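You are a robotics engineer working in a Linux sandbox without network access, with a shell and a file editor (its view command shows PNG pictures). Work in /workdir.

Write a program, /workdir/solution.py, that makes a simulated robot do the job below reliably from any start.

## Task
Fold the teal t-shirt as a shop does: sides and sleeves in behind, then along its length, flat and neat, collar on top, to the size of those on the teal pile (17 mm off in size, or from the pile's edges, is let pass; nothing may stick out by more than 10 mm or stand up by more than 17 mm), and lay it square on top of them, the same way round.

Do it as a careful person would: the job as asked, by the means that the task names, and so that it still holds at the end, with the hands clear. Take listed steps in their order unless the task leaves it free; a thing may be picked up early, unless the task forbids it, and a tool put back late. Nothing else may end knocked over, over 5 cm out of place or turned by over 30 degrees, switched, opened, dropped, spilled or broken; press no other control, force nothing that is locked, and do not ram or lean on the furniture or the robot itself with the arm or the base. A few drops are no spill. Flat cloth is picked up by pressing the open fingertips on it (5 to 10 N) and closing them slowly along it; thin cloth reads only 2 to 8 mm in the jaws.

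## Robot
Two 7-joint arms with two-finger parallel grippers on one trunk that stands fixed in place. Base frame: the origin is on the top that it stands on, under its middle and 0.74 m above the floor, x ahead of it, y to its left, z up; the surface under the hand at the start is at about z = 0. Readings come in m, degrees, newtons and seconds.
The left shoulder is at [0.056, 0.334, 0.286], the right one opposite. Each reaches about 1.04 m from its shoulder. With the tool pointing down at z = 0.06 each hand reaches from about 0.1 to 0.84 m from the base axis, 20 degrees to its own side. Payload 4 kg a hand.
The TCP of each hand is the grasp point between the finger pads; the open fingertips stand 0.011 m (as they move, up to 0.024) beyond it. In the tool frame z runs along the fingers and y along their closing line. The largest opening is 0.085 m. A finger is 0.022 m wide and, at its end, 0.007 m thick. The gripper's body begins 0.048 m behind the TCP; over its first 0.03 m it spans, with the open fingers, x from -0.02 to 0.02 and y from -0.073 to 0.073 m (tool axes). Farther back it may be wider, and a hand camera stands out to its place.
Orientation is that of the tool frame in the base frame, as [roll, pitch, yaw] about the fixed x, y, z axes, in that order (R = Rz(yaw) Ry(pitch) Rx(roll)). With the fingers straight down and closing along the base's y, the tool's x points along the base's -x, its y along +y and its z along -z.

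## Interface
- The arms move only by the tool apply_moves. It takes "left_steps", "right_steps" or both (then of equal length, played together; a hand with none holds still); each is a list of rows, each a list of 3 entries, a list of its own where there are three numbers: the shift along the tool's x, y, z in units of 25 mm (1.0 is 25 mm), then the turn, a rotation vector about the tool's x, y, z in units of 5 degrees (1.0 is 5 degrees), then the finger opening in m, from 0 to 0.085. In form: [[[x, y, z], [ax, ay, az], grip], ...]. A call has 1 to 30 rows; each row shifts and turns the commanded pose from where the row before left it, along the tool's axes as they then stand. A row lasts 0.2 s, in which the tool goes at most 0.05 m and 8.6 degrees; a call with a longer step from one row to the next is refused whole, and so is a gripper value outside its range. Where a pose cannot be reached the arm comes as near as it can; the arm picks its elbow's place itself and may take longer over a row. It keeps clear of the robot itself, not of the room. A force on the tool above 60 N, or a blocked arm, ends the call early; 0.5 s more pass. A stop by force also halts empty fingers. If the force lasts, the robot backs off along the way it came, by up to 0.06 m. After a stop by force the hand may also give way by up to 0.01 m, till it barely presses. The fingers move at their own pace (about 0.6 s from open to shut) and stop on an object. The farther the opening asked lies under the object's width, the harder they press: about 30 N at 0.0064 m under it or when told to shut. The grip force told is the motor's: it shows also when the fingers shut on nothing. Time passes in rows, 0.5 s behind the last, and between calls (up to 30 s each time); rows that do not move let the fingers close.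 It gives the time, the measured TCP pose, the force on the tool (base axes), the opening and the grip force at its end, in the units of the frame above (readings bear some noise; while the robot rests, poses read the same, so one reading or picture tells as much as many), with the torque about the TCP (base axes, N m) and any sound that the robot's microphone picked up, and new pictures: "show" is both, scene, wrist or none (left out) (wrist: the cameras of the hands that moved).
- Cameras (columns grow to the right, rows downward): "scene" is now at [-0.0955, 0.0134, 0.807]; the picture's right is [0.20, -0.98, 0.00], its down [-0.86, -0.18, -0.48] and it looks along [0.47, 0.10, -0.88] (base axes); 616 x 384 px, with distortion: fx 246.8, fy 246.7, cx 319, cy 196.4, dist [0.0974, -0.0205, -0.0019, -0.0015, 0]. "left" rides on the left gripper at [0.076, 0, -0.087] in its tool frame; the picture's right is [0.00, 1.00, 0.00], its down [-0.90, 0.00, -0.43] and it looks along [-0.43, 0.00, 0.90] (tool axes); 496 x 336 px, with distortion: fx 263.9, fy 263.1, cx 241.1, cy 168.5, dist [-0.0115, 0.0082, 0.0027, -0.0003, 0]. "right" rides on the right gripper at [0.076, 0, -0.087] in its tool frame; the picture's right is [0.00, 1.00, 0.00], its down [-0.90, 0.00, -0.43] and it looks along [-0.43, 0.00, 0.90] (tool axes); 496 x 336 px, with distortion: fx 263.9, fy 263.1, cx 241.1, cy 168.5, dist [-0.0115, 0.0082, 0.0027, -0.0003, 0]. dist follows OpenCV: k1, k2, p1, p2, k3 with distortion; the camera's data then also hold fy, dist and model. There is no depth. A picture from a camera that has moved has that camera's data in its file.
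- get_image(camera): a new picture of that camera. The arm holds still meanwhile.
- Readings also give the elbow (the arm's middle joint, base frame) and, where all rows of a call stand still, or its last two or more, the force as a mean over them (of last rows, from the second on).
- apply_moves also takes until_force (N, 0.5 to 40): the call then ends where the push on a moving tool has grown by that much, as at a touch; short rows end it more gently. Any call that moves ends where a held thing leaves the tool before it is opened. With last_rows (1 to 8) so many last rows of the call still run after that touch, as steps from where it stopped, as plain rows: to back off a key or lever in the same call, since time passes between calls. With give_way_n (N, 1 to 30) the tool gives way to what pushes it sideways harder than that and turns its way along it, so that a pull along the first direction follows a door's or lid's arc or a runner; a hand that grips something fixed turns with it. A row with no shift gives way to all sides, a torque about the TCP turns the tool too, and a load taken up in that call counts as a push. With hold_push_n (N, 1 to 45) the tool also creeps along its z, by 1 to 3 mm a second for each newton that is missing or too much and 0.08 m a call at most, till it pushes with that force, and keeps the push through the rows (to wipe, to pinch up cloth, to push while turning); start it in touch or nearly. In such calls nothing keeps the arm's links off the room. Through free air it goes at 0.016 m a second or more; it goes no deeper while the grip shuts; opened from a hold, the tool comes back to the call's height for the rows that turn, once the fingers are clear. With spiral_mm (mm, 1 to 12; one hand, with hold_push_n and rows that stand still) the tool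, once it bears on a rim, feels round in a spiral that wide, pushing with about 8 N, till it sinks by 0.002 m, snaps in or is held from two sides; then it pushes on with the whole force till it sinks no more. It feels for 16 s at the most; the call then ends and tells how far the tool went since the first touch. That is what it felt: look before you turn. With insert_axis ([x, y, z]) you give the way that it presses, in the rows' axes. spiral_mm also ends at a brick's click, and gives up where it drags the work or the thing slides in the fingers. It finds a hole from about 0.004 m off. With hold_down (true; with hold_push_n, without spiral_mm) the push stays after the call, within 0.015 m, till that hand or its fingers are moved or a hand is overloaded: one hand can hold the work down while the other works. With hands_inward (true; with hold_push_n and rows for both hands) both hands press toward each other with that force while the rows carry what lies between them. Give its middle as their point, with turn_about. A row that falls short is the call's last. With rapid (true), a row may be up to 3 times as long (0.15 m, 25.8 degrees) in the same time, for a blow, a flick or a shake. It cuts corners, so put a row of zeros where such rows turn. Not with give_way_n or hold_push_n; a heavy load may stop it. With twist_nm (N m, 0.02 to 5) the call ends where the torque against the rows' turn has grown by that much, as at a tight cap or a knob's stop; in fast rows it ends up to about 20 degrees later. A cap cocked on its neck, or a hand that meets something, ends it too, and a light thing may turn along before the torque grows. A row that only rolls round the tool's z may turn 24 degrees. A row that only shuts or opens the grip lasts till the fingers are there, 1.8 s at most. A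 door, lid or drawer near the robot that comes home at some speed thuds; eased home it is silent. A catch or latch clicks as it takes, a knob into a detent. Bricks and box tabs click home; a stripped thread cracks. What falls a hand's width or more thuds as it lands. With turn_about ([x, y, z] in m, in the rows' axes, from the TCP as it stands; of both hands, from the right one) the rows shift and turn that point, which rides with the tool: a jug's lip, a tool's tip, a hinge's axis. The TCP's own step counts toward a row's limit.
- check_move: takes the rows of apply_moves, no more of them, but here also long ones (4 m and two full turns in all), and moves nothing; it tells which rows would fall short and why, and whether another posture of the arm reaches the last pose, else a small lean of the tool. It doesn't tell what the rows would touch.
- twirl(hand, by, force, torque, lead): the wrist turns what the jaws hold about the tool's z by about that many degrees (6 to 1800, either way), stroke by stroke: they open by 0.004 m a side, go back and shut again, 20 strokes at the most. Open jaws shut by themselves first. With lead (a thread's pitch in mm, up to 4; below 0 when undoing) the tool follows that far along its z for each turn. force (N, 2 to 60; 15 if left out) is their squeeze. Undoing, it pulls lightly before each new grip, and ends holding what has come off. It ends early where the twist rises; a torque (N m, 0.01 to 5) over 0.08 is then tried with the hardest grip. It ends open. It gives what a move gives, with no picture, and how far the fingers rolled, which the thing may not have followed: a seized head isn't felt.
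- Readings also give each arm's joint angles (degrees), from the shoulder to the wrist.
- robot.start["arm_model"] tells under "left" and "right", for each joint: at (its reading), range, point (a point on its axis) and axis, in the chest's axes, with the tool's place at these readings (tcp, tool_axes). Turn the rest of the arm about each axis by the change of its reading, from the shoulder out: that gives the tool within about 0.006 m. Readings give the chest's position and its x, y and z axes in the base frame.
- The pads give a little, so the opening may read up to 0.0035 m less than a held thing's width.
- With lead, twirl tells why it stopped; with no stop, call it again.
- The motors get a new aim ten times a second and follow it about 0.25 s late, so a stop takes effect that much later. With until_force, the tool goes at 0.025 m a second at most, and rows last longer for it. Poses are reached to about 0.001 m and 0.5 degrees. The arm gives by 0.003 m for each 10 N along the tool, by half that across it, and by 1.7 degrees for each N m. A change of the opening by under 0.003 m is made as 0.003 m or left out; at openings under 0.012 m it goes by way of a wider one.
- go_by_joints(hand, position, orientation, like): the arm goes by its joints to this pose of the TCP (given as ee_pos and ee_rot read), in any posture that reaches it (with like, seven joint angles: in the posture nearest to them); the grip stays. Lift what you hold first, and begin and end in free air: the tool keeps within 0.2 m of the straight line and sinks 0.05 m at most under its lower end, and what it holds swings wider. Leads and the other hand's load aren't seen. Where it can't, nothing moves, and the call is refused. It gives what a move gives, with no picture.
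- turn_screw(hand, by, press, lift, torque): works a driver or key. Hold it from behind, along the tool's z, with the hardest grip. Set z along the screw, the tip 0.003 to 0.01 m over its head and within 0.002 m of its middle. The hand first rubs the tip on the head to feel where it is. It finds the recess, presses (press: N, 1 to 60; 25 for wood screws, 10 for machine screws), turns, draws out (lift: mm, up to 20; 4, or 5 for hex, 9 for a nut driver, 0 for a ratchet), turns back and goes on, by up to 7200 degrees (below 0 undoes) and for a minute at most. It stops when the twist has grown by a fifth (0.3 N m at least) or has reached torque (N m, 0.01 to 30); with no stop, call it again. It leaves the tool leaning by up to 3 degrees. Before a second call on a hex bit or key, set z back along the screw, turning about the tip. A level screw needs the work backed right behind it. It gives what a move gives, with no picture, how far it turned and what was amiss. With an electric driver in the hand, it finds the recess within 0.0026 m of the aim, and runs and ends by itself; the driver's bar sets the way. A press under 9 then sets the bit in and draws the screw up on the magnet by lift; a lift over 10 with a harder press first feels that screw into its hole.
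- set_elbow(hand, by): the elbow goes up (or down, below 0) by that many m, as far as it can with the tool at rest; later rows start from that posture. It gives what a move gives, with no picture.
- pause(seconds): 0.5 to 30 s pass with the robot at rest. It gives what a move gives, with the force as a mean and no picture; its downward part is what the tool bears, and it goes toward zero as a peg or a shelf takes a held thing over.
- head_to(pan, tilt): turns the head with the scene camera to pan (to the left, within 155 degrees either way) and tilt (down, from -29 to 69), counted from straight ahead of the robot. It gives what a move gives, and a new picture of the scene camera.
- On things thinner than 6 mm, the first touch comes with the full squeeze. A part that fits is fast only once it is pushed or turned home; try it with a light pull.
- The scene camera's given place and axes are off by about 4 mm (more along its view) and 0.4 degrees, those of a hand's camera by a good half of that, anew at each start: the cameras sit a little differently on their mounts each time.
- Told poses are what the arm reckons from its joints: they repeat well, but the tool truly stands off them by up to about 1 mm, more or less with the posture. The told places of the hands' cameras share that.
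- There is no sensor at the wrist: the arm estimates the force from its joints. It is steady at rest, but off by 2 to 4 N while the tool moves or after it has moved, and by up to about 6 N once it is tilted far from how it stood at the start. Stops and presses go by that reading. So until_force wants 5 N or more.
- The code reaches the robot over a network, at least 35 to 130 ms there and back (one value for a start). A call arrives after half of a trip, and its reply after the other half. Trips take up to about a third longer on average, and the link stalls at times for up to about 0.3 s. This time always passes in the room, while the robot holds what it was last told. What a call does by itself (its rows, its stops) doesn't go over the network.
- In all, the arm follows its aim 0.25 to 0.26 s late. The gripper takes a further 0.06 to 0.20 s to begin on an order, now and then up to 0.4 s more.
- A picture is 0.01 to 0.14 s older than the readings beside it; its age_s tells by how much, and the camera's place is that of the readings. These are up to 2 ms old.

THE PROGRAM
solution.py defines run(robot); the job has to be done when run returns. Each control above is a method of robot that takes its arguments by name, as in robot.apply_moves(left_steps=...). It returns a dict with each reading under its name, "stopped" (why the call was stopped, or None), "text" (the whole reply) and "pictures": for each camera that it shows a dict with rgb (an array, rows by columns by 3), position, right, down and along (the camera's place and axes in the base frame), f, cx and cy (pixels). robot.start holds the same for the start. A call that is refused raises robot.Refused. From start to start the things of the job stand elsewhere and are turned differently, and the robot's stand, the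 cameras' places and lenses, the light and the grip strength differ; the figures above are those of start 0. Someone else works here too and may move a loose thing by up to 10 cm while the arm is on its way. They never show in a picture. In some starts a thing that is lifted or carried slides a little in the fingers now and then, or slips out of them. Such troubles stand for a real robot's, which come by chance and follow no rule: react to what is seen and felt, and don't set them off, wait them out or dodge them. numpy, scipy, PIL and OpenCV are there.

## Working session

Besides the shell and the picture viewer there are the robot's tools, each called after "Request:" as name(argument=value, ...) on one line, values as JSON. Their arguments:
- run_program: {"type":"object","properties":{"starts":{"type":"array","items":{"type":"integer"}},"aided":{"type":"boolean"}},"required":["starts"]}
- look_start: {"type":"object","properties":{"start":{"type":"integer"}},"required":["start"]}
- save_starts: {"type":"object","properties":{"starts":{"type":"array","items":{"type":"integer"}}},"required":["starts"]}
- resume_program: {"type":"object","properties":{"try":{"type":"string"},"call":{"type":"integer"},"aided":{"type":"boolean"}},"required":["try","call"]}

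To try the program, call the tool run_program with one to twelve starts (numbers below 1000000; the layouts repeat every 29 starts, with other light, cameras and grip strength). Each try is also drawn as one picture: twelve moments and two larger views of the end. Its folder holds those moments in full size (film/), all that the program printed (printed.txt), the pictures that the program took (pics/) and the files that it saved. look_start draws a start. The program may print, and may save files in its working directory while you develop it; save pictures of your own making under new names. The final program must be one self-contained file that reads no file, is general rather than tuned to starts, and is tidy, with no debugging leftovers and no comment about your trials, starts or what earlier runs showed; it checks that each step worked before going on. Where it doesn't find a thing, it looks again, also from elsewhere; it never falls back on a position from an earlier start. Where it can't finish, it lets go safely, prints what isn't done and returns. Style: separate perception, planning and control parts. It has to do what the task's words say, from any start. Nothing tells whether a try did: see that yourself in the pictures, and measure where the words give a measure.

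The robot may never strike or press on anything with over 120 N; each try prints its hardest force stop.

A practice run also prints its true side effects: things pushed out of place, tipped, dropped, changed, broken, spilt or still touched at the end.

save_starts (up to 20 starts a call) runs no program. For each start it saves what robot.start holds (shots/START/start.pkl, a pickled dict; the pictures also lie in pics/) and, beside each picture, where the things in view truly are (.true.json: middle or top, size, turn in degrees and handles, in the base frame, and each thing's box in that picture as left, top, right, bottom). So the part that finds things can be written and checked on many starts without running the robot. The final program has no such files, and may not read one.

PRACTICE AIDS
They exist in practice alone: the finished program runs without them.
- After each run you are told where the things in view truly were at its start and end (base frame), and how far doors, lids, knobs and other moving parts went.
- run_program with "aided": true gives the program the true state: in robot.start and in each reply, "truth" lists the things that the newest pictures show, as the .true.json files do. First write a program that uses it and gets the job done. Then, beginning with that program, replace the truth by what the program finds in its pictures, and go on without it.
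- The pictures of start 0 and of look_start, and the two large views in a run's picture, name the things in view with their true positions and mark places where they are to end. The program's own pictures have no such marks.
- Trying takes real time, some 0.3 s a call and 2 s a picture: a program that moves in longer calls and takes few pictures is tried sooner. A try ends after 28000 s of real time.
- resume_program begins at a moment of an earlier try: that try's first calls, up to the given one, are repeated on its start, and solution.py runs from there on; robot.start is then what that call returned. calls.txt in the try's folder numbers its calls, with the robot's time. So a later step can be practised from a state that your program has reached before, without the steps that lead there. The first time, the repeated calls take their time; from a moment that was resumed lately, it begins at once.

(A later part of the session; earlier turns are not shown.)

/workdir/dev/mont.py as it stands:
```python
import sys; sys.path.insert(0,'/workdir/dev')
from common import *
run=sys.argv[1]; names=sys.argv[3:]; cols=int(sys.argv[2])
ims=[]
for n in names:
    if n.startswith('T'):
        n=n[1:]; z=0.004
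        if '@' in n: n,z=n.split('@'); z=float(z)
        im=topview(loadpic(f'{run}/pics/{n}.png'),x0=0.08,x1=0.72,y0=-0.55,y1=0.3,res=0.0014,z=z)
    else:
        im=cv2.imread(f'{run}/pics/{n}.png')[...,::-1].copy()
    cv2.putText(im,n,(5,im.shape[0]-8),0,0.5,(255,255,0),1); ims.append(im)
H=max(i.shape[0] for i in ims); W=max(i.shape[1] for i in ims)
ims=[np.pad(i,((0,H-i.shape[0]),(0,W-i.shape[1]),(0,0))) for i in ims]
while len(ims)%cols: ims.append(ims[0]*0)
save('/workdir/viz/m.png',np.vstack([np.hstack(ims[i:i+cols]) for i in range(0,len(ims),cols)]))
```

Request:
run_program(starts=[27,9,5,10], aided=true)

```text
start 27: the program ran to its end; ended at 26 s after 8 calls; force stops 0; side effects: none; picture: runs/017_start27/film.png
truly, at the start (base frame, m): teal t-shirt middle [0.276, 0.031, 0.002], its own corners (two of the hem, then the upper outer ends) [[0.509, -0.134, 0.002], [0.506, 0.199, 0.002], [0.159, 0.282, 0.003], [0.163, -0.222, 0.003]], the middle of its top edge [0.073, 0.03, 0.002], 100% lying open; dye lot cards box middle [0.465, 0.435, 0.03], turned -90.0 degrees; purple shade leaf middle [0.286, 0.545, 0.016], turned -91.0 degrees; orange shade leaf middle [0.212, 0.545, 0.016], turned -89.0 degrees; folded teal t-shirt middle [0.285, -0.354, 0.031], turned 93.0 degrees; leaf rest middle [0.175, 0.545, 0.007], turned -90.0 degrees; folded teal t-shirt middle [0.274, -0.359, 0.01], turned 91.0 degrees; blue shade leaf middle [0.138, 0.545, 0.016], turned -93.0 degrees
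truly, at the end (base frame, m): teal t-shirt middle [0.276, 0.031, 0.002], its own corners (two of the hem, then the upper outer ends) [[0.509, -0.134, 0.002], [0.506, 0.199, 0.002], [0.159, 0.282, 0.003], [0.163, -0.222, 0.003]], the middle of its top edge [0.073, 0.03, 0.002], 100% lying open; folded teal t-shirt middle [0.285, -0.354, 0.031], turned 93.0 degrees; folded teal t-shirt middle [0.274, -0.359, 0.01], turned 91.0 degrees; dye lot cards box middle [0.465, 0.435, 0.03], turned -90.0 degrees; purple shade leaf middle [0.286, 0.545, 0.016], turned -91.0 degrees; orange shade leaf middle [0.212, 0.545, 0.016], turned -89.0 degrees; leaf rest middle [0.175, 0.545, 0.007], turned -90.0 degrees
0.0, 180.0] F=[0.1, 0.1, -0.1] j7=141.8 gap=0.0853 gf=0.0
[-50.6, 28.8, -81.3, 100.2, 29.2, 76.8, -36.7] [0.177, 0.4891, 0.6581]
[    7] t=13.3 R stop=None 
     l p=[0.4198, 0.3005, 0.2798] r=[179.9, -0.1, -0.1] F=[5.0, -1.5, -2.5] j7=-36.6 gap=0.0853 gf=0.0 
     r p=[0.2538, -0.3537, 0.3484] r=[-179.8, -25.3, -0.1] F=[-0.1, 0.4, 0.8] j7=37.2 gap=0.0853 gf=0.1
[-37.8, -36.4, -3.8, 125.6, -17.4, 70.2, 37.2] [-0.141, -0.1811, 0.6239]
     TRUE [0.276, 0.031, 0.002] [[0.509, -0.134, 0.002], [0.506, 0.199, 0.002], [0.159, 0.282, 0.003], [0.163, -0.222, 0.003]] neck [0.073, 0.03, 0.002] top 0.008 1.0
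[    9] t=15.7 pile2 stop=None 
     l p=[0.4198, 0.3005, 0.2798] r=[179.9, -0.1, -0.1] F=[4.9, -1.5, -2.6] j7=-36.6 gap=0.0853 gf=0.0 
     r p=[0.198, -0.2609, 0.2367] r=[179.8, -25.6, 0.2] F=[0.5, -0.7, 1.1] j7=17.1 gap=0.0853 gf=0.1
     TRUE [0.276, 0.031, 0.002] [[0.509, -0.134, 0.002], [0.506, 0.199, 0.002], [0.159, 0.282, 0.003], [0.163, -0.222, 0.003]] neck [0.073, 0.03, 0.002] top 0.008 1.0
[   12] t=18.4 shirt stop=None 
     l p=[0.4198, 0.3004, 0.2799] r=[179.9, -0.1, -0.1] F=[4.9, -1.5, -2.5] j7=-36.6 gap=0.0853 gf=0.0 
     r p=[0.2581, 0.0316, 0.3488] r=[179.5, -25.6, 0.0] F=[-0.8, -0.5, 0.1] j7=-27.3 gap=0.0853 gf=0.0
[-48.1, -45.4, -72.3, 93.3, -31.5, 77.5, -27.3] [-0.1501, -0.1099, 0.5771]
[   14] t=22.7 abovepile stop=None 
     l p=[0.4198, 0.3005, 0.2798] r=[179.9, -0.1, -0.1] F=[4.6, -1.0, -2.5] j7=-36.6 gap=0.0853 gf=0.1 
     r p=[0.392, -0.3475, 0.0691] r=[-179.6, 0.3, 0.3] F=[-0.1, -1.3, 0.6] j7=56.2 gap=0.0 gf=16.1
     TRUE [0.276, 0.031, 0.002] [[0.509, -0.134, 0.002], [0.506, 0.199, 0.002], [0.159, 0.282, 0.003], [0.163, -0.222, 0.003]] neck [0.073, 0.03, 0.002] top 0.008 1.0
[   17] t=24.6 press stop=None 
     l p=[0.4198, 0.3005, 0.2798] r=[179.9, -0.1, -0.1] F=[4.6, -1.0, -2.5] j7=-36.6 gap=0.0853 gf=0.1 
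     r p=[0.3931, -0.3476, 0.0601] r=[-179.6, 0.2, 0.3] F=[-0.3, 0.2, 9.1] j7=57.9 gap=0.0 gf=10.6
[{'name': 'folded teal t-shirt', 'centre': [0.285, -0.354, 0.028], 'size': [0.189, 0.229, 0.021], 'yaw': 93.0, 'tilt': 0, 'foot_top_z': [0.018, 0.039]}, {'name': 'folded teal t-shirt', 'centre': [0.274, -0.359, 0.01], 'size': [0.189, 0.229, 0.021], 'yaw': 91.0, 'tilt': 0, 'foot_top_z': [-0.002, 0.022]}]
[   18] t=26.2  stop=None 
     l p=[0.4198, 0.3004, 0.2798] r=[179.9, 0.0, -0.1] F=[4.6, -1.0, -2.5] j7=-36.6 gap=0.0853 gf=0.1 
     r p=[0.3915, -0.3482, 0.2388] r=[180.0, -0.3, -0.2] F=[0.0, -0.8, -1.7] j7=32.8 gap=0.0 gf=16.6

start 9: the program crashed; ended at 27 s after 6 calls; force stops 0; side effects: none; picture: runs/017_start9/film.png
truly, at the start (base frame, m): teal t-shirt middle [0.412, -0.117, 0.002], its own corners (two of the hem, then the upper outer ends) [[0.639, -0.289, 0.002], [0.648, 0.043, 0.002], [0.304, 0.138, 0.003], [0.291, -0.366, 0.003]], the middle of its top edge [0.209, -0.112, 0.002], 100% lying open; folded teal t-shirt middle [0.57, -0.489, 0.031], turned 94.0 degrees; dye lot cards box middle [0.615, 0.285, 0.03], turned -90.0 degrees; folded teal t-shirt middle [0.558, -0.496, 0.01], turned 92.0 degrees; purple shade leaf middle [0.436, 0.395, 0.016], turned -91.0 degrees; orange shade leaf middle [0.362, 0.395, 0.016], turned -89.0 degrees; leaf rest middle [0.325, 0.395, 0.007], turned -90.0 degrees; blue shade leaf middle [0.288, 0.395, 0.016], turned -93.0 degrees
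truly, at the end (base frame, m): teal t-shirt middle [0.412, -0.117, 0.002], its own corners (two of the hem, then the upper outer ends) [[0.639, -0.289, 0.002], [0.648, 0.043, 0.002], [0.304, 0.138, 0.003], [0.291, -0.366, 0.003]], the middle of its top edge [0.209, -0.112, 0.002], 100% lying open; folded teal t-shirt middle [0.57, -0.489, 0.031], turned 94.0 degrees; folded teal t-shirt middle [0.558, -0.496, 0.01], turned 92.0 degrees; purple shade leaf middle [0.436, 0.395, 0.016], turned -91.0 degrees; orange shade leaf middle [0.362, 0.395, 0.016], turned -89.0 degrees; leaf rest middle [0.325, 0.395, 0.007], turned -90.0 degrees; blue shade leaf middle [0.288, 0.395, 0.016], turned -93.0 degrees; dye lot cards box middle [0.615, 0.285, 0.03], turned -90.0 degrees; yellow shade leaf middle [0.214, 0.395, 0.016], turned -88.0 degrees; back cover middle [0.41, 0.63, 0.036], turned -90.0 degrees; leaflet middle [0.609, 0.63, 0.133], turned -90.0 degrees; cover rest middle [0.41, 0.63, 0.007], turned -90.0 degrees; binding jig middle [0.305, 0.63, 0.032], turned -90.0 degrees
412, -0.117, 0.002] [[0.639, -0.289, 0.002], [0.648, 0.043, 0.002], [0.304, 0.138, 0.003], [0.291, -0.366, 0.003]] neck [0.209, -0.112, 0.002] top 0.008 1.0
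[   12] t=20.6 pile2 stop=None 
     l p=[0.4202, 0.2995, 0.2803] r=[-179.8, 0.1, -0.1] F=[-0.5, 0.3, 1.3] j7=-36.9 gap=0.0851 gf=0.1 
     r p=[0.4787, -0.3892, 0.2284] r=[-180.0, -25.5, 0.0] F=[0.0, 0.9, 0.0] j7=-32.9 gap=0.0851 gf=0.0
     TRUE [0.412, -0.117, 0.002] [[0.639, -0.289, 0.002], [0.648, 0.043, 0.002], [0.304, 0.138, 0.003], [0.291, -0.366, 0.003]] neck [0.209, -0.112, 0.002] top 0.008 1.0
[   14] t=22.8 shirt stop=None 
     l p=[0.4202, 0.2994, 0.2802] r=[-179.8, 0.2, -0.1] F=[-0.5, 0.2, 1.2] j7=-36.9 gap=0.0851 gf=0.0 
     r p=[0.394, -0.1162, 0.3476] r=[179.9, -25.6, 0.0] F=[-0.7, 1.2, 1.4] j7=-51.9 gap=0.0851 gf=0.0
[-70.5, 0.1, -114.1, 104.7, 20.8, 58.0, -51.9] [0.045, -0.33, 0.7069]
[   16] t=27.0 abovepile stop=None 
     l p=[0.4202, 0.2995, 0.2803] r=[-179.8, 0.1, -0.1] F=[-0.5, 0.2, 1.3] j7=-36.9 gap=0.0851 gf=0.0 
     r p=[0.6745, -0.4779, 0.2433] r=[179.8, -0.4, 0.1] F=[-0.6, -0.6, 1.5] j7=40.2 gap=0.0 gf=30.5
SHORT right ['right hand out of reach, approached as far as the arm can: row 12 (row 12: joint 1 at its end (1 is at the shoulder); short by 0.005 m and 0.0 degrees)', "right joints allow a turn about the tool's z of: [210.0, -130.0]"] ['stopped', 'text', 't', 'left_ee_pos', 'left_ee_rot', 'left_ft_force', 'left_torque', 'left_finger_gap', 'left_gripper_force', 'left_joint angles', 'left_elbow', 'right_ee_pos', 'right_ee_rot', 'right_ft_force', 'right_torque', 'right_finger_gap', 'right_gripper_force', 'right_joint angles', 'right_elbow', 'right hand out of reach, approached as far as the arm can', "right joints allow a turn about the tool's z of", 'chest position', 'chest axes', 'head pan, tilt', 'truth', 'pictures']
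Traceback (most recent call last):
  File "solution.py", line 132, in run
    c.move({'right':[(E+0.2*Z,down(180),0),(E+(T+0.005)*Z,down(180),0)]},tag='abovepile')
    ~~~~~~^^^^^^^^^^^^^^^^^^^^^^^^^^^^^^^^^^^^^^^^^^^^^^^^^^^^^^^^^^^^^^^^^^^^^^^^^^^^^^^
  File "solution.py", line 52, in move
    return s.play(paths,**kw)
           ~~~~~~^^^^^^^^^^^^
  File "solution.py", line 35, in play
    raise RuntimeError('short')
RuntimeError: short

start 5: the program ran to its end; ended at 28 s after 8 calls; force stops 0; side effects: none; picture: runs/017_start5/film.png
truly, at the start (base frame, m): teal t-shirt middle [0.393, 0.007, 0.002], its own corners (two of the hem, then the upper outer ends) [[0.617, -0.169, 0.002], [0.631, 0.164, 0.002], [0.288, 0.264, 0.003], [0.268, -0.24, 0.003]], the middle of its top edge [0.19, 0.015, 0.002], 100% lying open; folded teal t-shirt middle [0.471, -0.38, 0.031], turned 69.0 degrees; folded teal t-shirt middle [0.461, -0.383, 0.01], turned 67.0 degrees; dye lot cards box middle [0.565, 0.385, 0.03], turned -90.0 degrees; purple shade leaf middle [0.386, 0.495, 0.016], turned -91.0 degrees; orange shade leaf middle [0.312, 0.495, 0.016], turned -89.0 degrees
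truly, at the end (base frame, m): teal t-shirt middle [0.393, 0.007, 0.002], its own corners (two of the hem, then the upper outer ends) [[0.617, -0.169, 0.002], [0.631, 0.164, 0.002], [0.288, 0.264, 0.003], [0.268, -0.24, 0.003]], the middle of its top edge [0.19, 0.015, 0.002], 100% lying open; folded teal t-shirt middle [0.471, -0.38, 0.031], turned 69.0 degrees; folded teal t-shirt middle [0.461, -0.383, 0.01], turned 67.0 degrees; dye lot cards box middle [0.565, 0.385, 0.03], turned -90.0 degrees; purple shade leaf middle [0.386, 0.495, 0.016], turned -91.0 degrees; orange shade leaf middle [0.312, 0.495, 0.016], turned -89.0 degrees; leaf rest middle [0.275, 0.495, 0.007], turned -90.0 degrees; blue shade leaf middle [0.238, 0.495, 0.016], turned -93.0 degrees
.2214, 0.2655] r=[180.0, 0.0, 179.9] F=[0.0, 0.0, 0.0] j7=142.4 gap=0.0851 gf=0.2
[-50.6, 29.0, -81.5, 100.2, 29.4, 76.9, -37.1] [0.1768, 0.49, 0.657]
[    8] t=16.6 R stop=None 
     l p=[0.4201, 0.3, 0.2803] r=[179.9, -0.1, 0.1] F=[1.1, -2.3, -0.5] j7=-37.1 gap=0.0851 gf=0.1 
     r p=[0.4399, -0.3804, 0.349] r=[179.8, -25.5, 0.0] F=[0.1, -3.3, -1.0] j7=20.1 gap=0.0851 gf=0.1
[-38.3, -7.4, -22.8, 110.5, -11.5, 52.0, 20.1] [0.0119, -0.2989, 0.7031]
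     TRUE [0.393, 0.007, 0.002] [[0.617, -0.169, 0.002], [0.631, 0.164, 0.002], [0.288, 0.264, 0.003], [0.268, -0.24, 0.003]] neck [0.19, 0.015, 0.002] top 0.008 1.0
[   10] t=18.4 pile2 stop=None 
     l p=[0.42, 0.3001, 0.2803] r=[179.9, -0.1, 0.1] F=[1.1, -2.4, -0.4] j7=-37.1 gap=0.0851 gf=0.1 
     r p=[0.3794, -0.2796, 0.229] r=[-179.8, -25.3, 0.1] F=[-0.4, -2.1, 0.1] j7=-2.4 gap=0.0851 gf=0.0
     TRUE [0.393, 0.007, 0.002] [[0.617, -0.169, 0.002], [0.631, 0.164, 0.002], [0.288, 0.264, 0.003], [0.268, -0.24, 0.003]] neck [0.19, 0.015, 0.002] top 0.008 1.0
[   12] t=20.8 shirt stop=None 
     l p=[0.4201, 0.3001, 0.2803] r=[179.9, -0.1, 0.1] F=[1.1, -2.2, -0.4] j7=-37.1 gap=0.0851 gf=0.1 
     r p=[0.3743, 0.0078, 0.3482] r=[179.8, -25.6, 0.0] F=[-0.2, -2.6, -2.6] j7=-36.3 gap=0.0851 gf=0.1
[-68.3, -25.5, -101.7, 91.1, -10.0, 62.9, -36.3] [-0.021, -0.1611, 0.6632]
[   15] t=25.0 abovepile stop=None 
     l p=[0.4201, 0.3, 0.2803] r=[179.9, -0.1, 0.1] F=[1.2, -2.3, -0.5] j7=-37.1 gap=0.0851 gf=0.0 
     r p=[0.5722, -0.4188, 0.0703] r=[-179.8, 0.0, 0.1] F=[1.1, -1.8, 0.7] j7=45.6 gap=0.0 gf=22.1
     TRUE [0.393, 0.007, 0.002] [[0.617, -0.169, 0.002], [0.631, 0.164, 0.002], [0.288, 0.264, 0.003], [0.268, -0.24, 0.003]] neck [0.19, 0.015, 0.002] top 0.008 1.0
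[   17] t=26.8 press stop=None 
     l p=[0.42, 0.3, 0.2803] r=[179.9, -0.1, 0.1] F=[1.3, -2.3, -0.4] j7=-37.1 gap=0.0851 gf=0.0 
     r p=[0.5728, -0.4186, 0.0597] r=[-179.9, -0.2, 0.2] F=[-0.5, -1.2, 10.6] j7=46.3 gap=0.0 gf=16.7
[{'name': 'folded teal t-shirt', 'centre': [0.471, -0.38, 0.028], 'size': [0.189, 0.229, 0.021], 'yaw': 69.0, 'tilt': 0, 'foot_top_z': [0.018, 0.039]}, {'name': 'folded teal t-shirt', 'centre': [0.461, -0.383, 0.01], 'size': [0.189, 0.229, 0.021], 'yaw': 67.0, 'tilt': 0, 'foot_top_z': [-0.002, 0.022]}]
[   19] t=28.4  stop=None 
     l p=[0.4201, 0.3, 0.2803] r=[179.9, -0.1, 0.1] F=[1.2, -2.2, -0.4] j7=-37.1 gap=0.0851 gf=0.0 
     r p=[0.5708, -0.4191, 0.2373] r=[179.9, 0.1, -0.4] F=[0.4, -2.2, -2.1] j7=36.9 gap=0.0 gf=21.8

start 10: the program ran to its end; ended at 31 s after 8 calls; force stops 0; side effects: none; picture: runs/017_start10/film.png
truly, at the start (base frame, m): teal t-shirt middle [0.364, -0.059, 0.002], its own corners (two of the hem, then the upper outer ends) [[0.603, -0.214, 0.002], [0.587, 0.119, 0.002], [0.237, 0.187, 0.003], [0.262, -0.317, 0.003]], the middle of its top edge [0.161, -0.07, 0.002], 100% lying open; dye lot cards box middle [0.565, 0.335, 0.03], turned -90.0 degrees; folded teal t-shirt middle [0.465, -0.428, 0.031], turned 109.0 degrees; folded teal t-shirt middle [0.457, -0.438, 0.01], turned 106.0 degrees; purple shade leaf middle [0.386, 0.445, 0.016], turned -91.0 degrees; orange shade leaf middle [0.312, 0.445, 0.016], turned -89.0 degrees; leaf rest middle [0.275, 0.445, 0.007], turned -90.0 degrees
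truly, at the end (base frame, m): teal t-shirt middle [0.364, -0.059, 0.002], its own corners (two of the hem, then the upper outer ends) [[0.603, -0.214, 0.002], [0.587, 0.119, 0.002], [0.237, 0.187, 0.003], [0.262, -0.317, 0.003]], the middle of its top edge [0.161, -0.07, 0.002], 100% lying open; folded teal t-shirt middle [0.465, -0.428, 0.031], turned 109.0 degrees; folded teal t-shirt middle [0.457, -0.438, 0.01], turned 106.0 degrees; dye lot cards box middle [0.565, 0.335, 0.03], turned -90.0 degrees; purple shade leaf middle [0.386, 0.445, 0.016], turned -91.0 degrees; orange shade leaf middle [0.312, 0.445, 0.016], turned -89.0 degrees; leaf rest middle [0.275, 0.445, 0.007], turned -90.0 degrees; blue shade leaf middle [0.238, 0.445, 0.016], turned -93.0 degrees; yellow shade leaf middle [0.164, 0.445, 0.016], turned -88.0 degrees; leaflet middle [0.559, 0.68, 0.133], turned -90.0 degrees
0, 180.0] F=[0.1, 0.2, -0.2] j7=140.2 gap=0.0851 gf=0.1
[-50.4, 28.7, -81.2, 100.2, 29.3, 76.7, -36.8] [0.1771, 0.4879, 0.6582]
[    9] t=18.4 R stop=None 
     l p=[0.4198, 0.2996, 0.2797] r=[180.0, -0.1, -0.1] F=[0.3, 0.1, 0.3] j7=-36.8 gap=0.0851 gf=0.0 
     r p=[0.4339, -0.4283, 0.3482] r=[180.0, -25.3, 0.2] F=[0.8, -0.4, 1.0] j7=-15.2 gap=0.0851 gf=0.0
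[-104.7, 27.0, -112.3, 108.6, 31.5, 58.5, -15.2] [-0.0009, -0.506, 0.6642]
     TRUE [0.364, -0.059, 0.002] [[0.603, -0.214, 0.002], [0.587, 0.119, 0.002], [0.237, 0.187, 0.003], [0.262, -0.317, 0.003]] neck [0.161, -0.07, 0.002] top 0.008 1.0
[   11] t=20.2 pile2 stop=None 
     l p=[0.4197, 0.2996, 0.2797] r=[180.0, -0.1, -0.1] F=[0.3, 0.1, 0.3] j7=-36.8 gap=0.0851 gf=0.0 
     r p=[0.3742, -0.3273, 0.229] r=[179.8, -25.7, -0.2] F=[1.1, -0.6, -0.7] j7=-36.3 gap=0.0851 gf=0.1
     TRUE [0.364, -0.059, 0.002] [[0.603, -0.214, 0.002], [0.587, 0.119, 0.002], [0.237, 0.187, 0.003], [0.262, -0.317, 0.003]] neck [0.161, -0.07, 0.002] top 0.008 1.0
[   14] t=23.2 shirt stop=None 
     l p=[0.4197, 0.2996, 0.2797] r=[180.0, -0.1, -0.1] F=[0.3, 0.1, 0.3] j7=-36.8 gap=0.0851 gf=0.1 
     r p=[0.345, -0.0606, 0.3493] r=[-179.8, -25.5, -0.1] F=[-0.2, -0.7, -0.3] j7=-64.1 gap=0.0851 gf=0.0
[-97.8, -1.2, -153.4, 103.2, 22.9, 62.5, -64.1] [0.0439, -0.3161, 0.706]
[   16] t=27.8 abovepile stop=None 
     l p=[0.4198, 0.2996, 0.2797] r=[180.0, -0.1, -0.1] F=[0.4, 0.1, 0.3] j7=-36.8 gap=0.0851 gf=0.0 
     r p=[0.5679, -0.3912, 0.0716] r=[-180.0, 0.0, 0.0] F=[0.2, 0.3, -0.7] j7=39.7 gap=0.0 gf=27.0
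     TRUE [0.364, -0.059, 0.002] [[0.603, -0.214, 0.002], [0.587, 0.119, 0.002], [0.237, 0.187, 0.003], [0.262, -0.317, 0.003]] neck [0.161, -0.07, 0.002] top 0.008 1.0
[   19] t=29.6 press stop=None 
     l p=[0.4197, 0.2996, 0.2797] r=[180.0, -0.1, -0.1] F=[0.4, 0.1, 0.3] j7=-36.8 gap=0.0851 gf=0.1 
     r p=[0.5687, -0.3913, 0.0598] r=[-180.0, -0.1, 0.0] F=[0.0, -0.4, 9.7] j7=40.5 gap=0.0 gf=26.6
[{'name': 'folded teal t-shirt', 'centre': [0.465, -0.428, 0.028], 'size': [0.189, 0.229, 0.021], 'yaw': 109.0, 'tilt': 0, 'foot_top_z': [0.018, 0.039]}, {'name': 'folded teal t-shirt', 'centre': [0.457, -0.438, 0.01], 'size': [0.189, 0.229, 0.021], 'yaw': 106.0, 'tilt': 0, 'foot_top_z': [-0.002, 0.022]}]
[   20] t=31.3  stop=None 
     l p=[0.4198, 0.2996, 0.2797] r=[180.0, -0.1, -0.1] F=[0.4, 0.0, 0.3] j7=-36.8 gap=0.0851 gf=0.0 
     r p=[0.5658, -0.393, 0.237] r=[-180.0, -0.1, 0.0] F=[0.0, -0.5, -1.1] j7=32.1 gap=0.0 gf=26.8
```

```bash
cd /workdir; ls -d runs/* | tail -4; for R in $(ls -d runs/* | tail -4); do stat -c %y $R/printed.txt; done;  R=$(ls -d runs/* | tail -4 | head -1); cut -c1-180 $R/printed.txt | grep -v "^     [lT]"
```

```text
runs/017_start10
runs/017_start27
runs/017_start5
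runs/017_start9
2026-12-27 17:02:06.802065975 +0000
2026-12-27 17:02:04.954782114 +0000
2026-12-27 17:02:05.541213033 +0000
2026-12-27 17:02:02.779884928 +0000
{'name': 'folded teal t-shirt', 'centre': [0.465, -0.428, 0.031], 'size': [0.189, 0.229, 0.021], 'yaw': 109.0, 'tilt': 0, 'foot_top_z': [0.021, 0.042]}
[    5] t=9.7 L stop=None 
     r p=[0.4733, -0.2667, 0.324] r=[180.0, 0.0, 180.0] F=[0.1, 0.2, -0.2] j7=140.2 gap=0.0851 gf=0.1
[-50.4, 28.7, -81.2, 100.2, 29.3, 76.7, -36.8] [0.1771, 0.4879, 0.6582]
[    9] t=18.4 R stop=None 
     r p=[0.4339, -0.4283, 0.3482] r=[180.0, -25.3, 0.2] F=[0.8, -0.4, 1.0] j7=-15.2 gap=0.0851 gf=0.0
[-104.7, 27.0, -112.3, 108.6, 31.5, 58.5, -15.2] [-0.0009, -0.506, 0.6642]
[   11] t=20.2 pile2 stop=None 
     r p=[0.3742, -0.3273, 0.229] r=[179.8, -25.7, -0.2] F=[1.1, -0.6, -0.7] j7=-36.3 gap=0.0851 gf=0.1
[   14] t=23.2 shirt stop=None 
     r p=[0.345, -0.0606, 0.3493] r=[-179.8, -25.5, -0.1] F=[-0.2, -0.7, -0.3] j7=-64.1 gap=0.0851 gf=0.0
[-97.8, -1.2, -153.4, 103.2, 22.9, 62.5, -64.1] [0.0439, -0.3161, 0.706]
[   16] t=27.8 abovepile stop=None 
     r p=[0.5679, -0.3912, 0.0716] r=[-180.0, 0.0, 0.0] F=[0.2, 0.3, -0.7] j7=39.7 gap=0.0 gf=27.0
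[   19] t=29.6 press stop=None 
     r p=[0.5687, -0.3913, 0.0598] r=[-180.0, -0.1, 0.0] F=[0.0, -0.4, 9.7] j7=40.5 gap=0.0 gf=26.6
[{'name': 'folded teal t-shirt', 'centre': [0.465, -0.428, 0.028], 'size': [0.189, 0.229, 0.021], 'yaw': 109.0, 'tilt': 0, 'foot_top_z': [0.018, 0.039]}, {'name': 'folded teal t-sh
[   20] t=31.3  stop=None 
     r p=[0.5658, -0.393, 0.237] r=[-180.0, -0.1, 0.0] F=[0.0, -0.5, -1.1] j7=32.1 gap=0.0 gf=26.8
```

```bash
cd /workdir; ls; ls dev; ls runs 2>/dev/null | tail -8; cat dev/lib0.py; cat dev/common.py; cat dev/last.py; nproc
```

```text
dev
pics
runs
shots
solution.py
start0
viz
common.py
last.py
lib0.py
mont.py
reach.py
res.py
013_start6
014_start6
015_start6
016_start6
017_start10
017_start27
017_start5
017_start9
import numpy as np, time
from scipy.spatial.transform import Rotation as Rot, Slerp
HANDS=('left','right')
def down(yaw_deg=0.0):
    """tool down; yaw 0: closing along y, camera toward the robot"""
    return Rot.from_euler('z',yaw_deg,degrees=True).as_matrix()@np.diag([-1.,1.,-1.])
class Ctl:
    def __init__(s,robot):
        s.r=robot; s.last=robot.start; s.grip={h:(0.085 if s.last[h+'_finger_gap']>0.08 else 0.0 if s.last[h+'_finger_gap']<0.012 else s.last[h+'_finger_gap']) for h in HANDS}; s.t0=time.time()
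    def pos(s,h): return np.array(s.last[h+'_ee_pos'],float)
    def rot(s,h): return Rot.from_euler('xyz',s.last[h+'_ee_rot'],degrees=True).as_matrix()
    def log(s,tag=''):
        l=s.last
        tr=[t for t in (l.get('truth') or []) if isinstance(t,dict) and t.get('name')=='teal t-shirt']
        if tr and l.get('pictures'): print('     TRUE',tr[0]['centre'],tr[0]['own_corners'],'neck',tr[0]['neck'],'top',tr[0]['top_z'],tr[0]['lies_open'])
        print(f"[{time.time()-s.t0:5.0f}] t={l['t']:.1f} {tag} stop={l['stopped']}",*[f"\n     {h[0]} p={l[h+'_ee_pos']} r={l[h+'_ee_rot']} F={l[h+'_ft_force']} j7={l[h+'_joint angles'][6]} gap={l[h+'_finger_gap']} gf={l[h+'_gripper_force']}" for h in HANDS])
    def play(s,paths,show=None,tag='',**kw):
        rows={}
        for h,path in paths.items():
            p,R=s.pos(h),s.rot(h); rr=[]
            for q,Q,g in path:
                rr.append([(R.T@(q-p)/0.025).tolist(),(Rot.from_matrix(R.T@Q).as_rotvec(degrees=True)/5).tolist(),float(g)])
                p,R=q,Q
            rows[h]=rr; s.grip[h]=path[-1][2]
        n=len(next(iter(rows.values())))
        for i in range(0,n,30):
            a={h+'_steps':r[i:i+30] for h,r in rows.items()}
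            if show and i+30>=n: a['show']=show
            s.last=s.r.apply_moves(**a,**kw)
            if s.last['stopped']: break
        s.log(tag)
        for h,path in paths.items():
            if np.linalg.norm(s.pos(h)-path[-1][0])>0.02 and 'hold_push_n' not in kw:
                print('SHORT',h,[l for l in s.last['text'].split('\n') if not l.startswith(('left_','right_','chest','head','t:'))],list(s.last.keys()))
                raise RuntimeError('short')
        return s.last
    def move(s,goals,step=0.04,turn=8.0,**kw):
        """goals: hand -> list of (p,R,g) waypoints, None keeps"""
        cur={h:(s.pos(h),s.rot(h),s.grip[h]) for h in goals}
        goals={h:(g if isinstance(g,list) else [g]) for h,g in goals.items()}
        paths={h:[] for h in goals}
        for k in range(len(next(iter(goals.values())))):
            nxt={h:tuple(c if w is None else (np.array(w,float) if i<2 else w) for i,(c,w) in enumerate(zip(cur[h],goals[h][k]))) for h in goals}
            n=1
            for h in goals:
                n=max(n,int(np.ceil(np.linalg.norm(nxt[h][0]-cur[h][0])/step)),int(np.ceil(np.degrees(Rot.from_matrix(cur[h][1].T@nxt[h][1]).magnitude())/turn)))
            for h in goals:
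                rv=Rot.from_matrix(cur[h][1].T@nxt[h][1]).as_rotvec()
                for i in range(1,n+1):
                    paths[h].append((cur[h][0]+(nxt[h][0]-cur[h][0])*i/n,cur[h][1]@Rot.from_rotvec(rv*i/n).as_matrix(),nxt[h][2]))
            cur=nxt
        return s.play(paths,**kw)
    def still(s,hands,grips,**kw):
        for h in hands: s.grip[h]=grips[-1]
        s.last=s.r.apply_moves(**{h+'_steps':[[[0,0,0],[0,0,0],float(g)] for g in grips] for h in hands},**{k:v for k,v in kw.items() if k!='tag'})
        s.log(kw.get('tag','')); return s.last

X=np.array([1.,0,0]); Y=np.array([0,1.,0]); Z=np.array([0,0,1.])
def roll(c,turns):
    """turn about base z by degrees"""
    n=int(np.ceil(max(abs(t) for t in turns.values())/20))
    c.play({h:[(c.pos(h),Rot.from_euler('z',t*i/n,degrees=True).as_matrix()@c.rot(h),c.grip[h]) for i in range(1,n+1)] for h,t in turns.items()},tag='roll')
def pinch(c,pts,Rs,op=0.04,z0=0.028,f=7):
    hs=list(pts)
    c.move({h:[(pts[h]+0.10*Z,Rs[h],op),(pts[h]+z0*Z,Rs[h],op)] for h in hs},tag='near')
    g=[op]*3+list(np.arange(op-0.006,0.011,-0.006))+[0,0,0]
    for h in hs: c.grip[h]=0
    c.last=c.r.apply_moves(**{h+'_steps':[[[0,0,0.001],[0,0,0],float(x)] for x in g] for h in hs},hold_push_n=f)
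    c.log('pinch')

T=0.024
def side(c,pts,o,op=0.04):
    R=down(180)
    pinch(c,pts,{h:R for h in pts},op=op)
    c.move({h:(p+(T+0.165)*Z-0.165*o,R,0) for h,p in pts.items()},step=0.03,tag='apex',show='wrist')
    c.move({h:[(p+(T+0.012)*Z,R,0),(p+(T+0.012)*Z+0.012*o,R,0)] for h,p in pts.items()},step=0.02,tag='lay',show='wrist')
    c.still(HANDS,[0.03],tag='open')
    c.move({h:(p+0.25*Z+0.012*o,R,0.085) for h,p in pts.items()},show='both',tag='above')
def hold(yaw,th,ph):
    return Rot.from_euler('z',yaw,degrees=True).as_matrix()@Rot.from_euler('y',ph,degrees=True).as_matrix()@Rot.from_euler('x',-th,degrees=True).as_matrix()@down(90)
def tcp(tip,R):
    return tip-T*R[:,2]+0.011*abs(R[2,0])*Z
def look_down(c,h,xy,z,yaw=180):
    R=Rot.from_euler('z',yaw-180,degrees=True).as_matrix()@Rot.from_euler('y',-25.5,degrees=True).as_matrix()@down(180)
    return (np.array([xy[0],xy[1],z])-R@np.array([0.076,0,-0.087]),R,0.085)
def third(c,M,C,pyaw,d=0.05,spread=0.0,op=0.05,thl=45,thr=0,lift=0.27,back=0.025,f=7):
    Rs={'left':hold(0,thl,0),'right':hold(0,thr,0)}
    c.move({'left':((M[0],M[1]+0.14,0.15),Rs['left'],op),'right':((M[0],M[1]-0.10,0.15),Rs['right'],op)},tag='swap')
    P={h:tcp(M+sg*d*Y,Rs[h])-T*Z for h,sg in(('left',1),('right',-1))}
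    P['left']+=0.004*Y
    pinch(c,P,Rs,op=op,z0=0.028,f=f)
    def go(ws,g=0,**k):
        G={}
        for h,sg,th in(('left',1,thl),('right',-1,thr)):
            G[h]=[]
            for p,yaw,ph in ws:
                a=np.radians(yaw); v=np.array([-np.sin(a),np.cos(a),0]); R=hold(yaw,th,ph)
                G[h].append((tcp(p+sg*(d+spread)*v,R),R,g))
        c.move(G,**k)
    a=np.radians(pyaw); u=np.array([np.cos(a),np.sin(a),0])
    E=C+u*(0.1145-back)
    go([(M+lift*Z,0,0),(E-0.215*u+0.24*Z,pyaw,0)],step=0.03,tag='over',show='wrist')
    go([(E-0.215*u+0.21*Z,pyaw,0),(E-0.025*u+0.02*Z,pyaw,20),(E+0.02*Z,pyaw,20)],step=0.025,tag='lay')
    c.still(HANDS,[0.03],tag='open')
    go([(E+0.03*u+0.04*Z,pyaw,20),(E+0.03*u+0.2*Z,pyaw,0)],g=0.03,tag='up')
    c.move({'left':((0.4,-0.1,0.1),Rot.from_euler('x',-65,degrees=True).as_matrix()@down(90),0.085),'right':look_down(c,'right',C-0.05*X,0.42)},show='wrist',tag='away')
def ext(g): return 0.024-0.0568+np.sqrt(0.057**2-(g/2-0.0053)**2)
def pinch(c,pts,Rs,op=0.04,z0=0.028,f=7,dg=0.007):
    hs=list(pts)
    off={h:(T-ext(op))*Rs[h][:,2] for h in hs}
    c.move({h:[(pts[h]+off[h]+0.08*Z,Rs[h],op),(pts[h]+off[h]+z0*Z,Rs[h],op)] for h in hs},tag='near')
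    g=[op]*3+list(np.arange(op-dg,0.011,-dg))+[0,0,0]
    e=-np.diff([ext(x) for x in [op]+g])/0.025
    for h in hs: c.grip[h]=0
    c.last=c.r.apply_moves(**{h+'_steps':[[[0,0,float(dz)+0.001],[0,0,0],float(x)] for x,dz in zip(g,e)] for h in hs},hold_push_n=f)
    c.log('pinch')
import pickle, json, numpy as np, cv2, os
def loadpic(path):
    p=json.load(open(path[:-4]+'.json'))
    p={k:(np.array(v) if isinstance(v,list) else v) for k,v in p.items()}
    p['rgb']=cv2.imread(path)[...,::-1].copy()
    return p
def project(p,P):
    P=np.asarray(P,float)-p['position']
    z=P@p['along']; x=P@p['right']/z; y=P@p['down']/z
    k1,k2,p1,p2,k3=p['dist']; r2=x*x+y*y
    g=1+r2*(k1+r2*(k2+r2*k3))
    u=p['f']*(x*g+2*p1*x*y+p2*(r2+2*x*x))+p['cx']; v=p['fy']*(y*g+p1*(r2+2*y*y)+2*p2*x*y)+p['cy']
    bad=(z<=0.01)|(r2>3.2)
    return np.stack([np.where(bad,-1e4,u),np.where(bad,-1e4,v)],-1)
def topview(p,x0=0.0,x1=0.8,y0=-0.65,y1=0.45,res=0.001,z=0.002,grid=True):
    xs=np.arange(x1,x0,-res); ys=np.arange(y1,y0,-res)
    X,Y=np.meshgrid(xs,ys,indexing='ij')
    uv=project(p,np.stack([X,Y,np.full_like(X,z)],-1)).astype(np.float32)
    im=cv2.remap(p['rgb'],uv[...,0],uv[...,1],cv2.INTER_CUBIC)
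    if grid:
        for x in np.arange(np.ceil(x0*10)/10,x1,0.1):
            r=int(round((x1-x)/res)); cv2.putText(im,f'{x:.1f}',(2,r),0,0.4,(255,0,0),1)
            for y in np.arange(np.ceil(y0*10)/10,y1,0.1):
                c=int(round((y1-y)/res)); cv2.drawMarker(im,(c,r),(255,0,0),cv2.MARKER_CROSS,7,1)
        for y in np.arange(np.ceil(y0*10)/10,y1,0.1):
            c=int(round((y1-y)/res)); cv2.putText(im,f'{y:.1f}',(c-10,12),0,0.4,(255,0,0),1)
    return im
def save(path,rgb): cv2.imwrite(path,rgb[...,::-1])
def pileview(p,C,yaw,z,res=0.0006,half=0.16,size=(0.229,0.189)):
    a=np.radians(yaw-90); u=np.array([np.cos(a),np.sin(a),0]); v=np.array([-u[1],u[0],0])
    s=np.arange(half,-half,-res); U,V=np.meshgrid(s,s,indexing='ij')
    P=np.array([C[0],C[1],z])+U[...,None]*u+V[...,None]*v
    uv=project(p,P).astype(np.float32)
    im=cv2.remap(p['rgb'],uv[...,0],uv[...,1],cv2.INTER_CUBIC)
    f=lambda x:int(round((half-x)/res))
    cv2.rectangle(im,(f(size[1]/2),f(size[0]/2)),(f(-size[1]/2),f(-size[0]/2)),(255,0,0),1)
    return im
import sys,glob,os,subprocess
run=sys.argv[1]; cols=sys.argv[2]; pat=sys.argv[3].split(',')
names=[os.path.basename(f)[:-4] for f in sorted(glob.glob(run+'/pics/*.png')) if any(p in f for p in pat)]
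if len(sys.argv)>4: names=eval('names['+sys.argv[4]+']')
print(names)
subprocess.run(['python3','/workdir/dev/mont.py',run,cols]+names)
2
```

```bash
cd /workdir; cat solution.py | tail -60; ls -d */ ; find . -maxdepth 3 -name "017*" 
```

```text
    c.move({h:(p+(T+0.165)*Z-0.165*o,R,0) for h,p in pts.items()},step=0.03,tag='apex',show='wrist')
    c.move({h:[(p+(T+0.012)*Z,R,0),(p+(T+0.012)*Z+0.012*o,R,0)] for h,p in pts.items()},step=0.02,tag='lay',show='wrist')
    c.still(HANDS,[0.03],tag='open')
    c.move({h:(p+0.25*Z+0.012*o,R,0.085) for h,p in pts.items()},show='both',tag='above')
def hold(yaw,th,ph):
    return Rot.from_euler('z',yaw,degrees=True).as_matrix()@Rot.from_euler('y',ph,degrees=True).as_matrix()@Rot.from_euler('x',-th,degrees=True).as_matrix()@down(90)
def tcp(tip,R):
    return tip-T*R[:,2]+0.011*abs(R[2,0])*Z
def look_down(c,h,xy,z,yaw=180):
    R=Rot.from_euler('z',yaw-180,degrees=True).as_matrix()@Rot.from_euler('y',-25.5,degrees=True).as_matrix()@down(180)
    return (np.array([xy[0],xy[1],z])-R@np.array([0.076,0,-0.087]),R,0.085)
def third(c,M,C,pyaw,d=0.05,spread=0.0,op=0.05,thl=45,thr=0,lift=0.27,back=0.025,f=7):
    Rs={'left':hold(0,thl,0),'right':hold(0,thr,0)}
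    c.move({'left':((M[0],M[1]+0.14,0.15),Rs['left'],op),'right':((M[0],M[1]-0.10,0.15),Rs['right'],op)},tag='swap')
    P={h:tcp(M+sg*d*Y,Rs[h])-T*Z for h,sg in(('left',1),('right',-1))}
    P['left']+=0.004*Y
    pinch(c,P,Rs,op=op,z0=0.028,f=f)
    def go(ws,g=0,**k):
        G={}
        for h,sg,th in(('left',1,thl),('right',-1,thr)):
            G[h]=[]
            for p,yaw,ph in ws:
                a=np.radians(yaw); v=np.array([-np.sin(a),np.cos(a),0]); R=hold(yaw,th,ph)
                G[h].append((tcp(p+sg*(d+spread)*v,R),R,g))
        c.move(G,**k)
    a=np.radians(pyaw); u=np.array([np.cos(a),np.sin(a),0])
    E=C+u*(0.1145-back)
    go([(M+lift*Z,0,0),(E-0.215*u+0.24*Z,pyaw,0)],step=0.03,tag='over',show='wrist')
    go([(E-0.215*u+0.21*Z,pyaw,0),(E-0.025*u+0.02*Z,pyaw,20),(E+0.02*Z,pyaw,20)],step=0.025,tag='lay')
    c.still(HANDS,[0.03],tag='open')
    go([(E+0.03*u+0.04*Z,pyaw,20),(E+0.03*u+0.2*Z,pyaw,0)],g=0.03,tag='up')
    c.move({'left':((0.4,-0.1,0.1),Rot.from_euler('x',-65,degrees=True).as_matrix()@down(90),0.085),'right':look_down(c,'right',C-0.05*X,0.42)},show='wrist',tag='away')
def ext(g): return 0.024-0.0568+np.sqrt(0.057**2-(g/2-0.0053)**2)
def pinch(c,pts,Rs,op=0.04,z0=0.028,f=7,dg=0.007):
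    hs=list(pts)
    off={h:(T-ext(op))*Rs[h][:,2] for h in hs}
    c.move({h:[(pts[h]+off[h]+0.08*Z,Rs[h],op),(pts[h]+off[h]+z0*Z,Rs[h],op)] for h in hs},tag='near')
    g=[op]*3+list(np.arange(op-dg,0.011,-dg))+[0,0,0]
    e=-np.diff([ext(x) for x in [op]+g])/0.025
    for h in hs: c.grip[h]=0
    c.last=c.r.apply_moves(**{h+'_steps':[[[0,0,float(dz)+0.001],[0,0,0],float(x)] for x,dz in zip(g,e)] for h in hs},hold_push_n=f)
    c.log('pinch')
def run(robot):
    c=Ctl(robot)
    tr=robot.start['truth']
    sh=[t for t in tr if t['name']=='teal t-shirt'][0]
    pl=max([t for t in tr if t['name'].startswith('folded')],key=lambda t:t['centre'][2])
    print(pl)
    eul=lambda R:Rot.from_matrix(R).as_euler('xyz',degrees=True).tolist()
    c.last=robot.go_by_joints(hand='left',position=[0.42,0.30,0.28],orientation=eul(down(180)),like=[-45,35,-80,95,35,80,-40]); c.log('L'); print(c.last['left_joint angles'],c.last['left_elbow'])
    C=np.array(pl['centre'])
    p,R,g=look_down(c,'right',C,0.46)
    c.last=robot.go_by_joints(hand='right',position=p.tolist(),orientation=eul(R),like=[-45,35,-80,95,35,60,-40]); c.log('R'); print(c.last['right_joint angles'],c.last['right_elbow'])
    robot.get_image(camera='right')
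    c.move({'right':look_down(c,'right',C-0.06*X+0.1*Y,0.34)},show='wrist',tag='pile2')
    c.move({'right':look_down(c,'right',np.array(sh['centre'])+0.012*X,0.46)},show='both',tag='shirt'); print(c.last['right_joint angles'],c.last['right_elbow'])
    a=np.radians(pl['yaw']-90); u=np.array([np.cos(a),np.sin(a),0]); E=C+0.108*u; E[2]=0.042
    c.move({'right':[(E+0.2*Z,down(180),0),(E+(T+0.005)*Z,down(180),0)]},tag='abovepile')
    c.last=robot.apply_moves(right_steps=[[[0,0,0],[0,0,0],0]]*6,hold_push_n=12,show='wrist'); c.log('press'); print([t for t in c.last['truth'] if t['name'].startswith('folded')])
    c.move({'right':(E+0.2*Z,down(180),0)})
dev/
pics/
runs/
shots/
start0/
viz/
./runs/017_start10
./runs/017_start9
./runs/017_start27
./runs/017_start5
```

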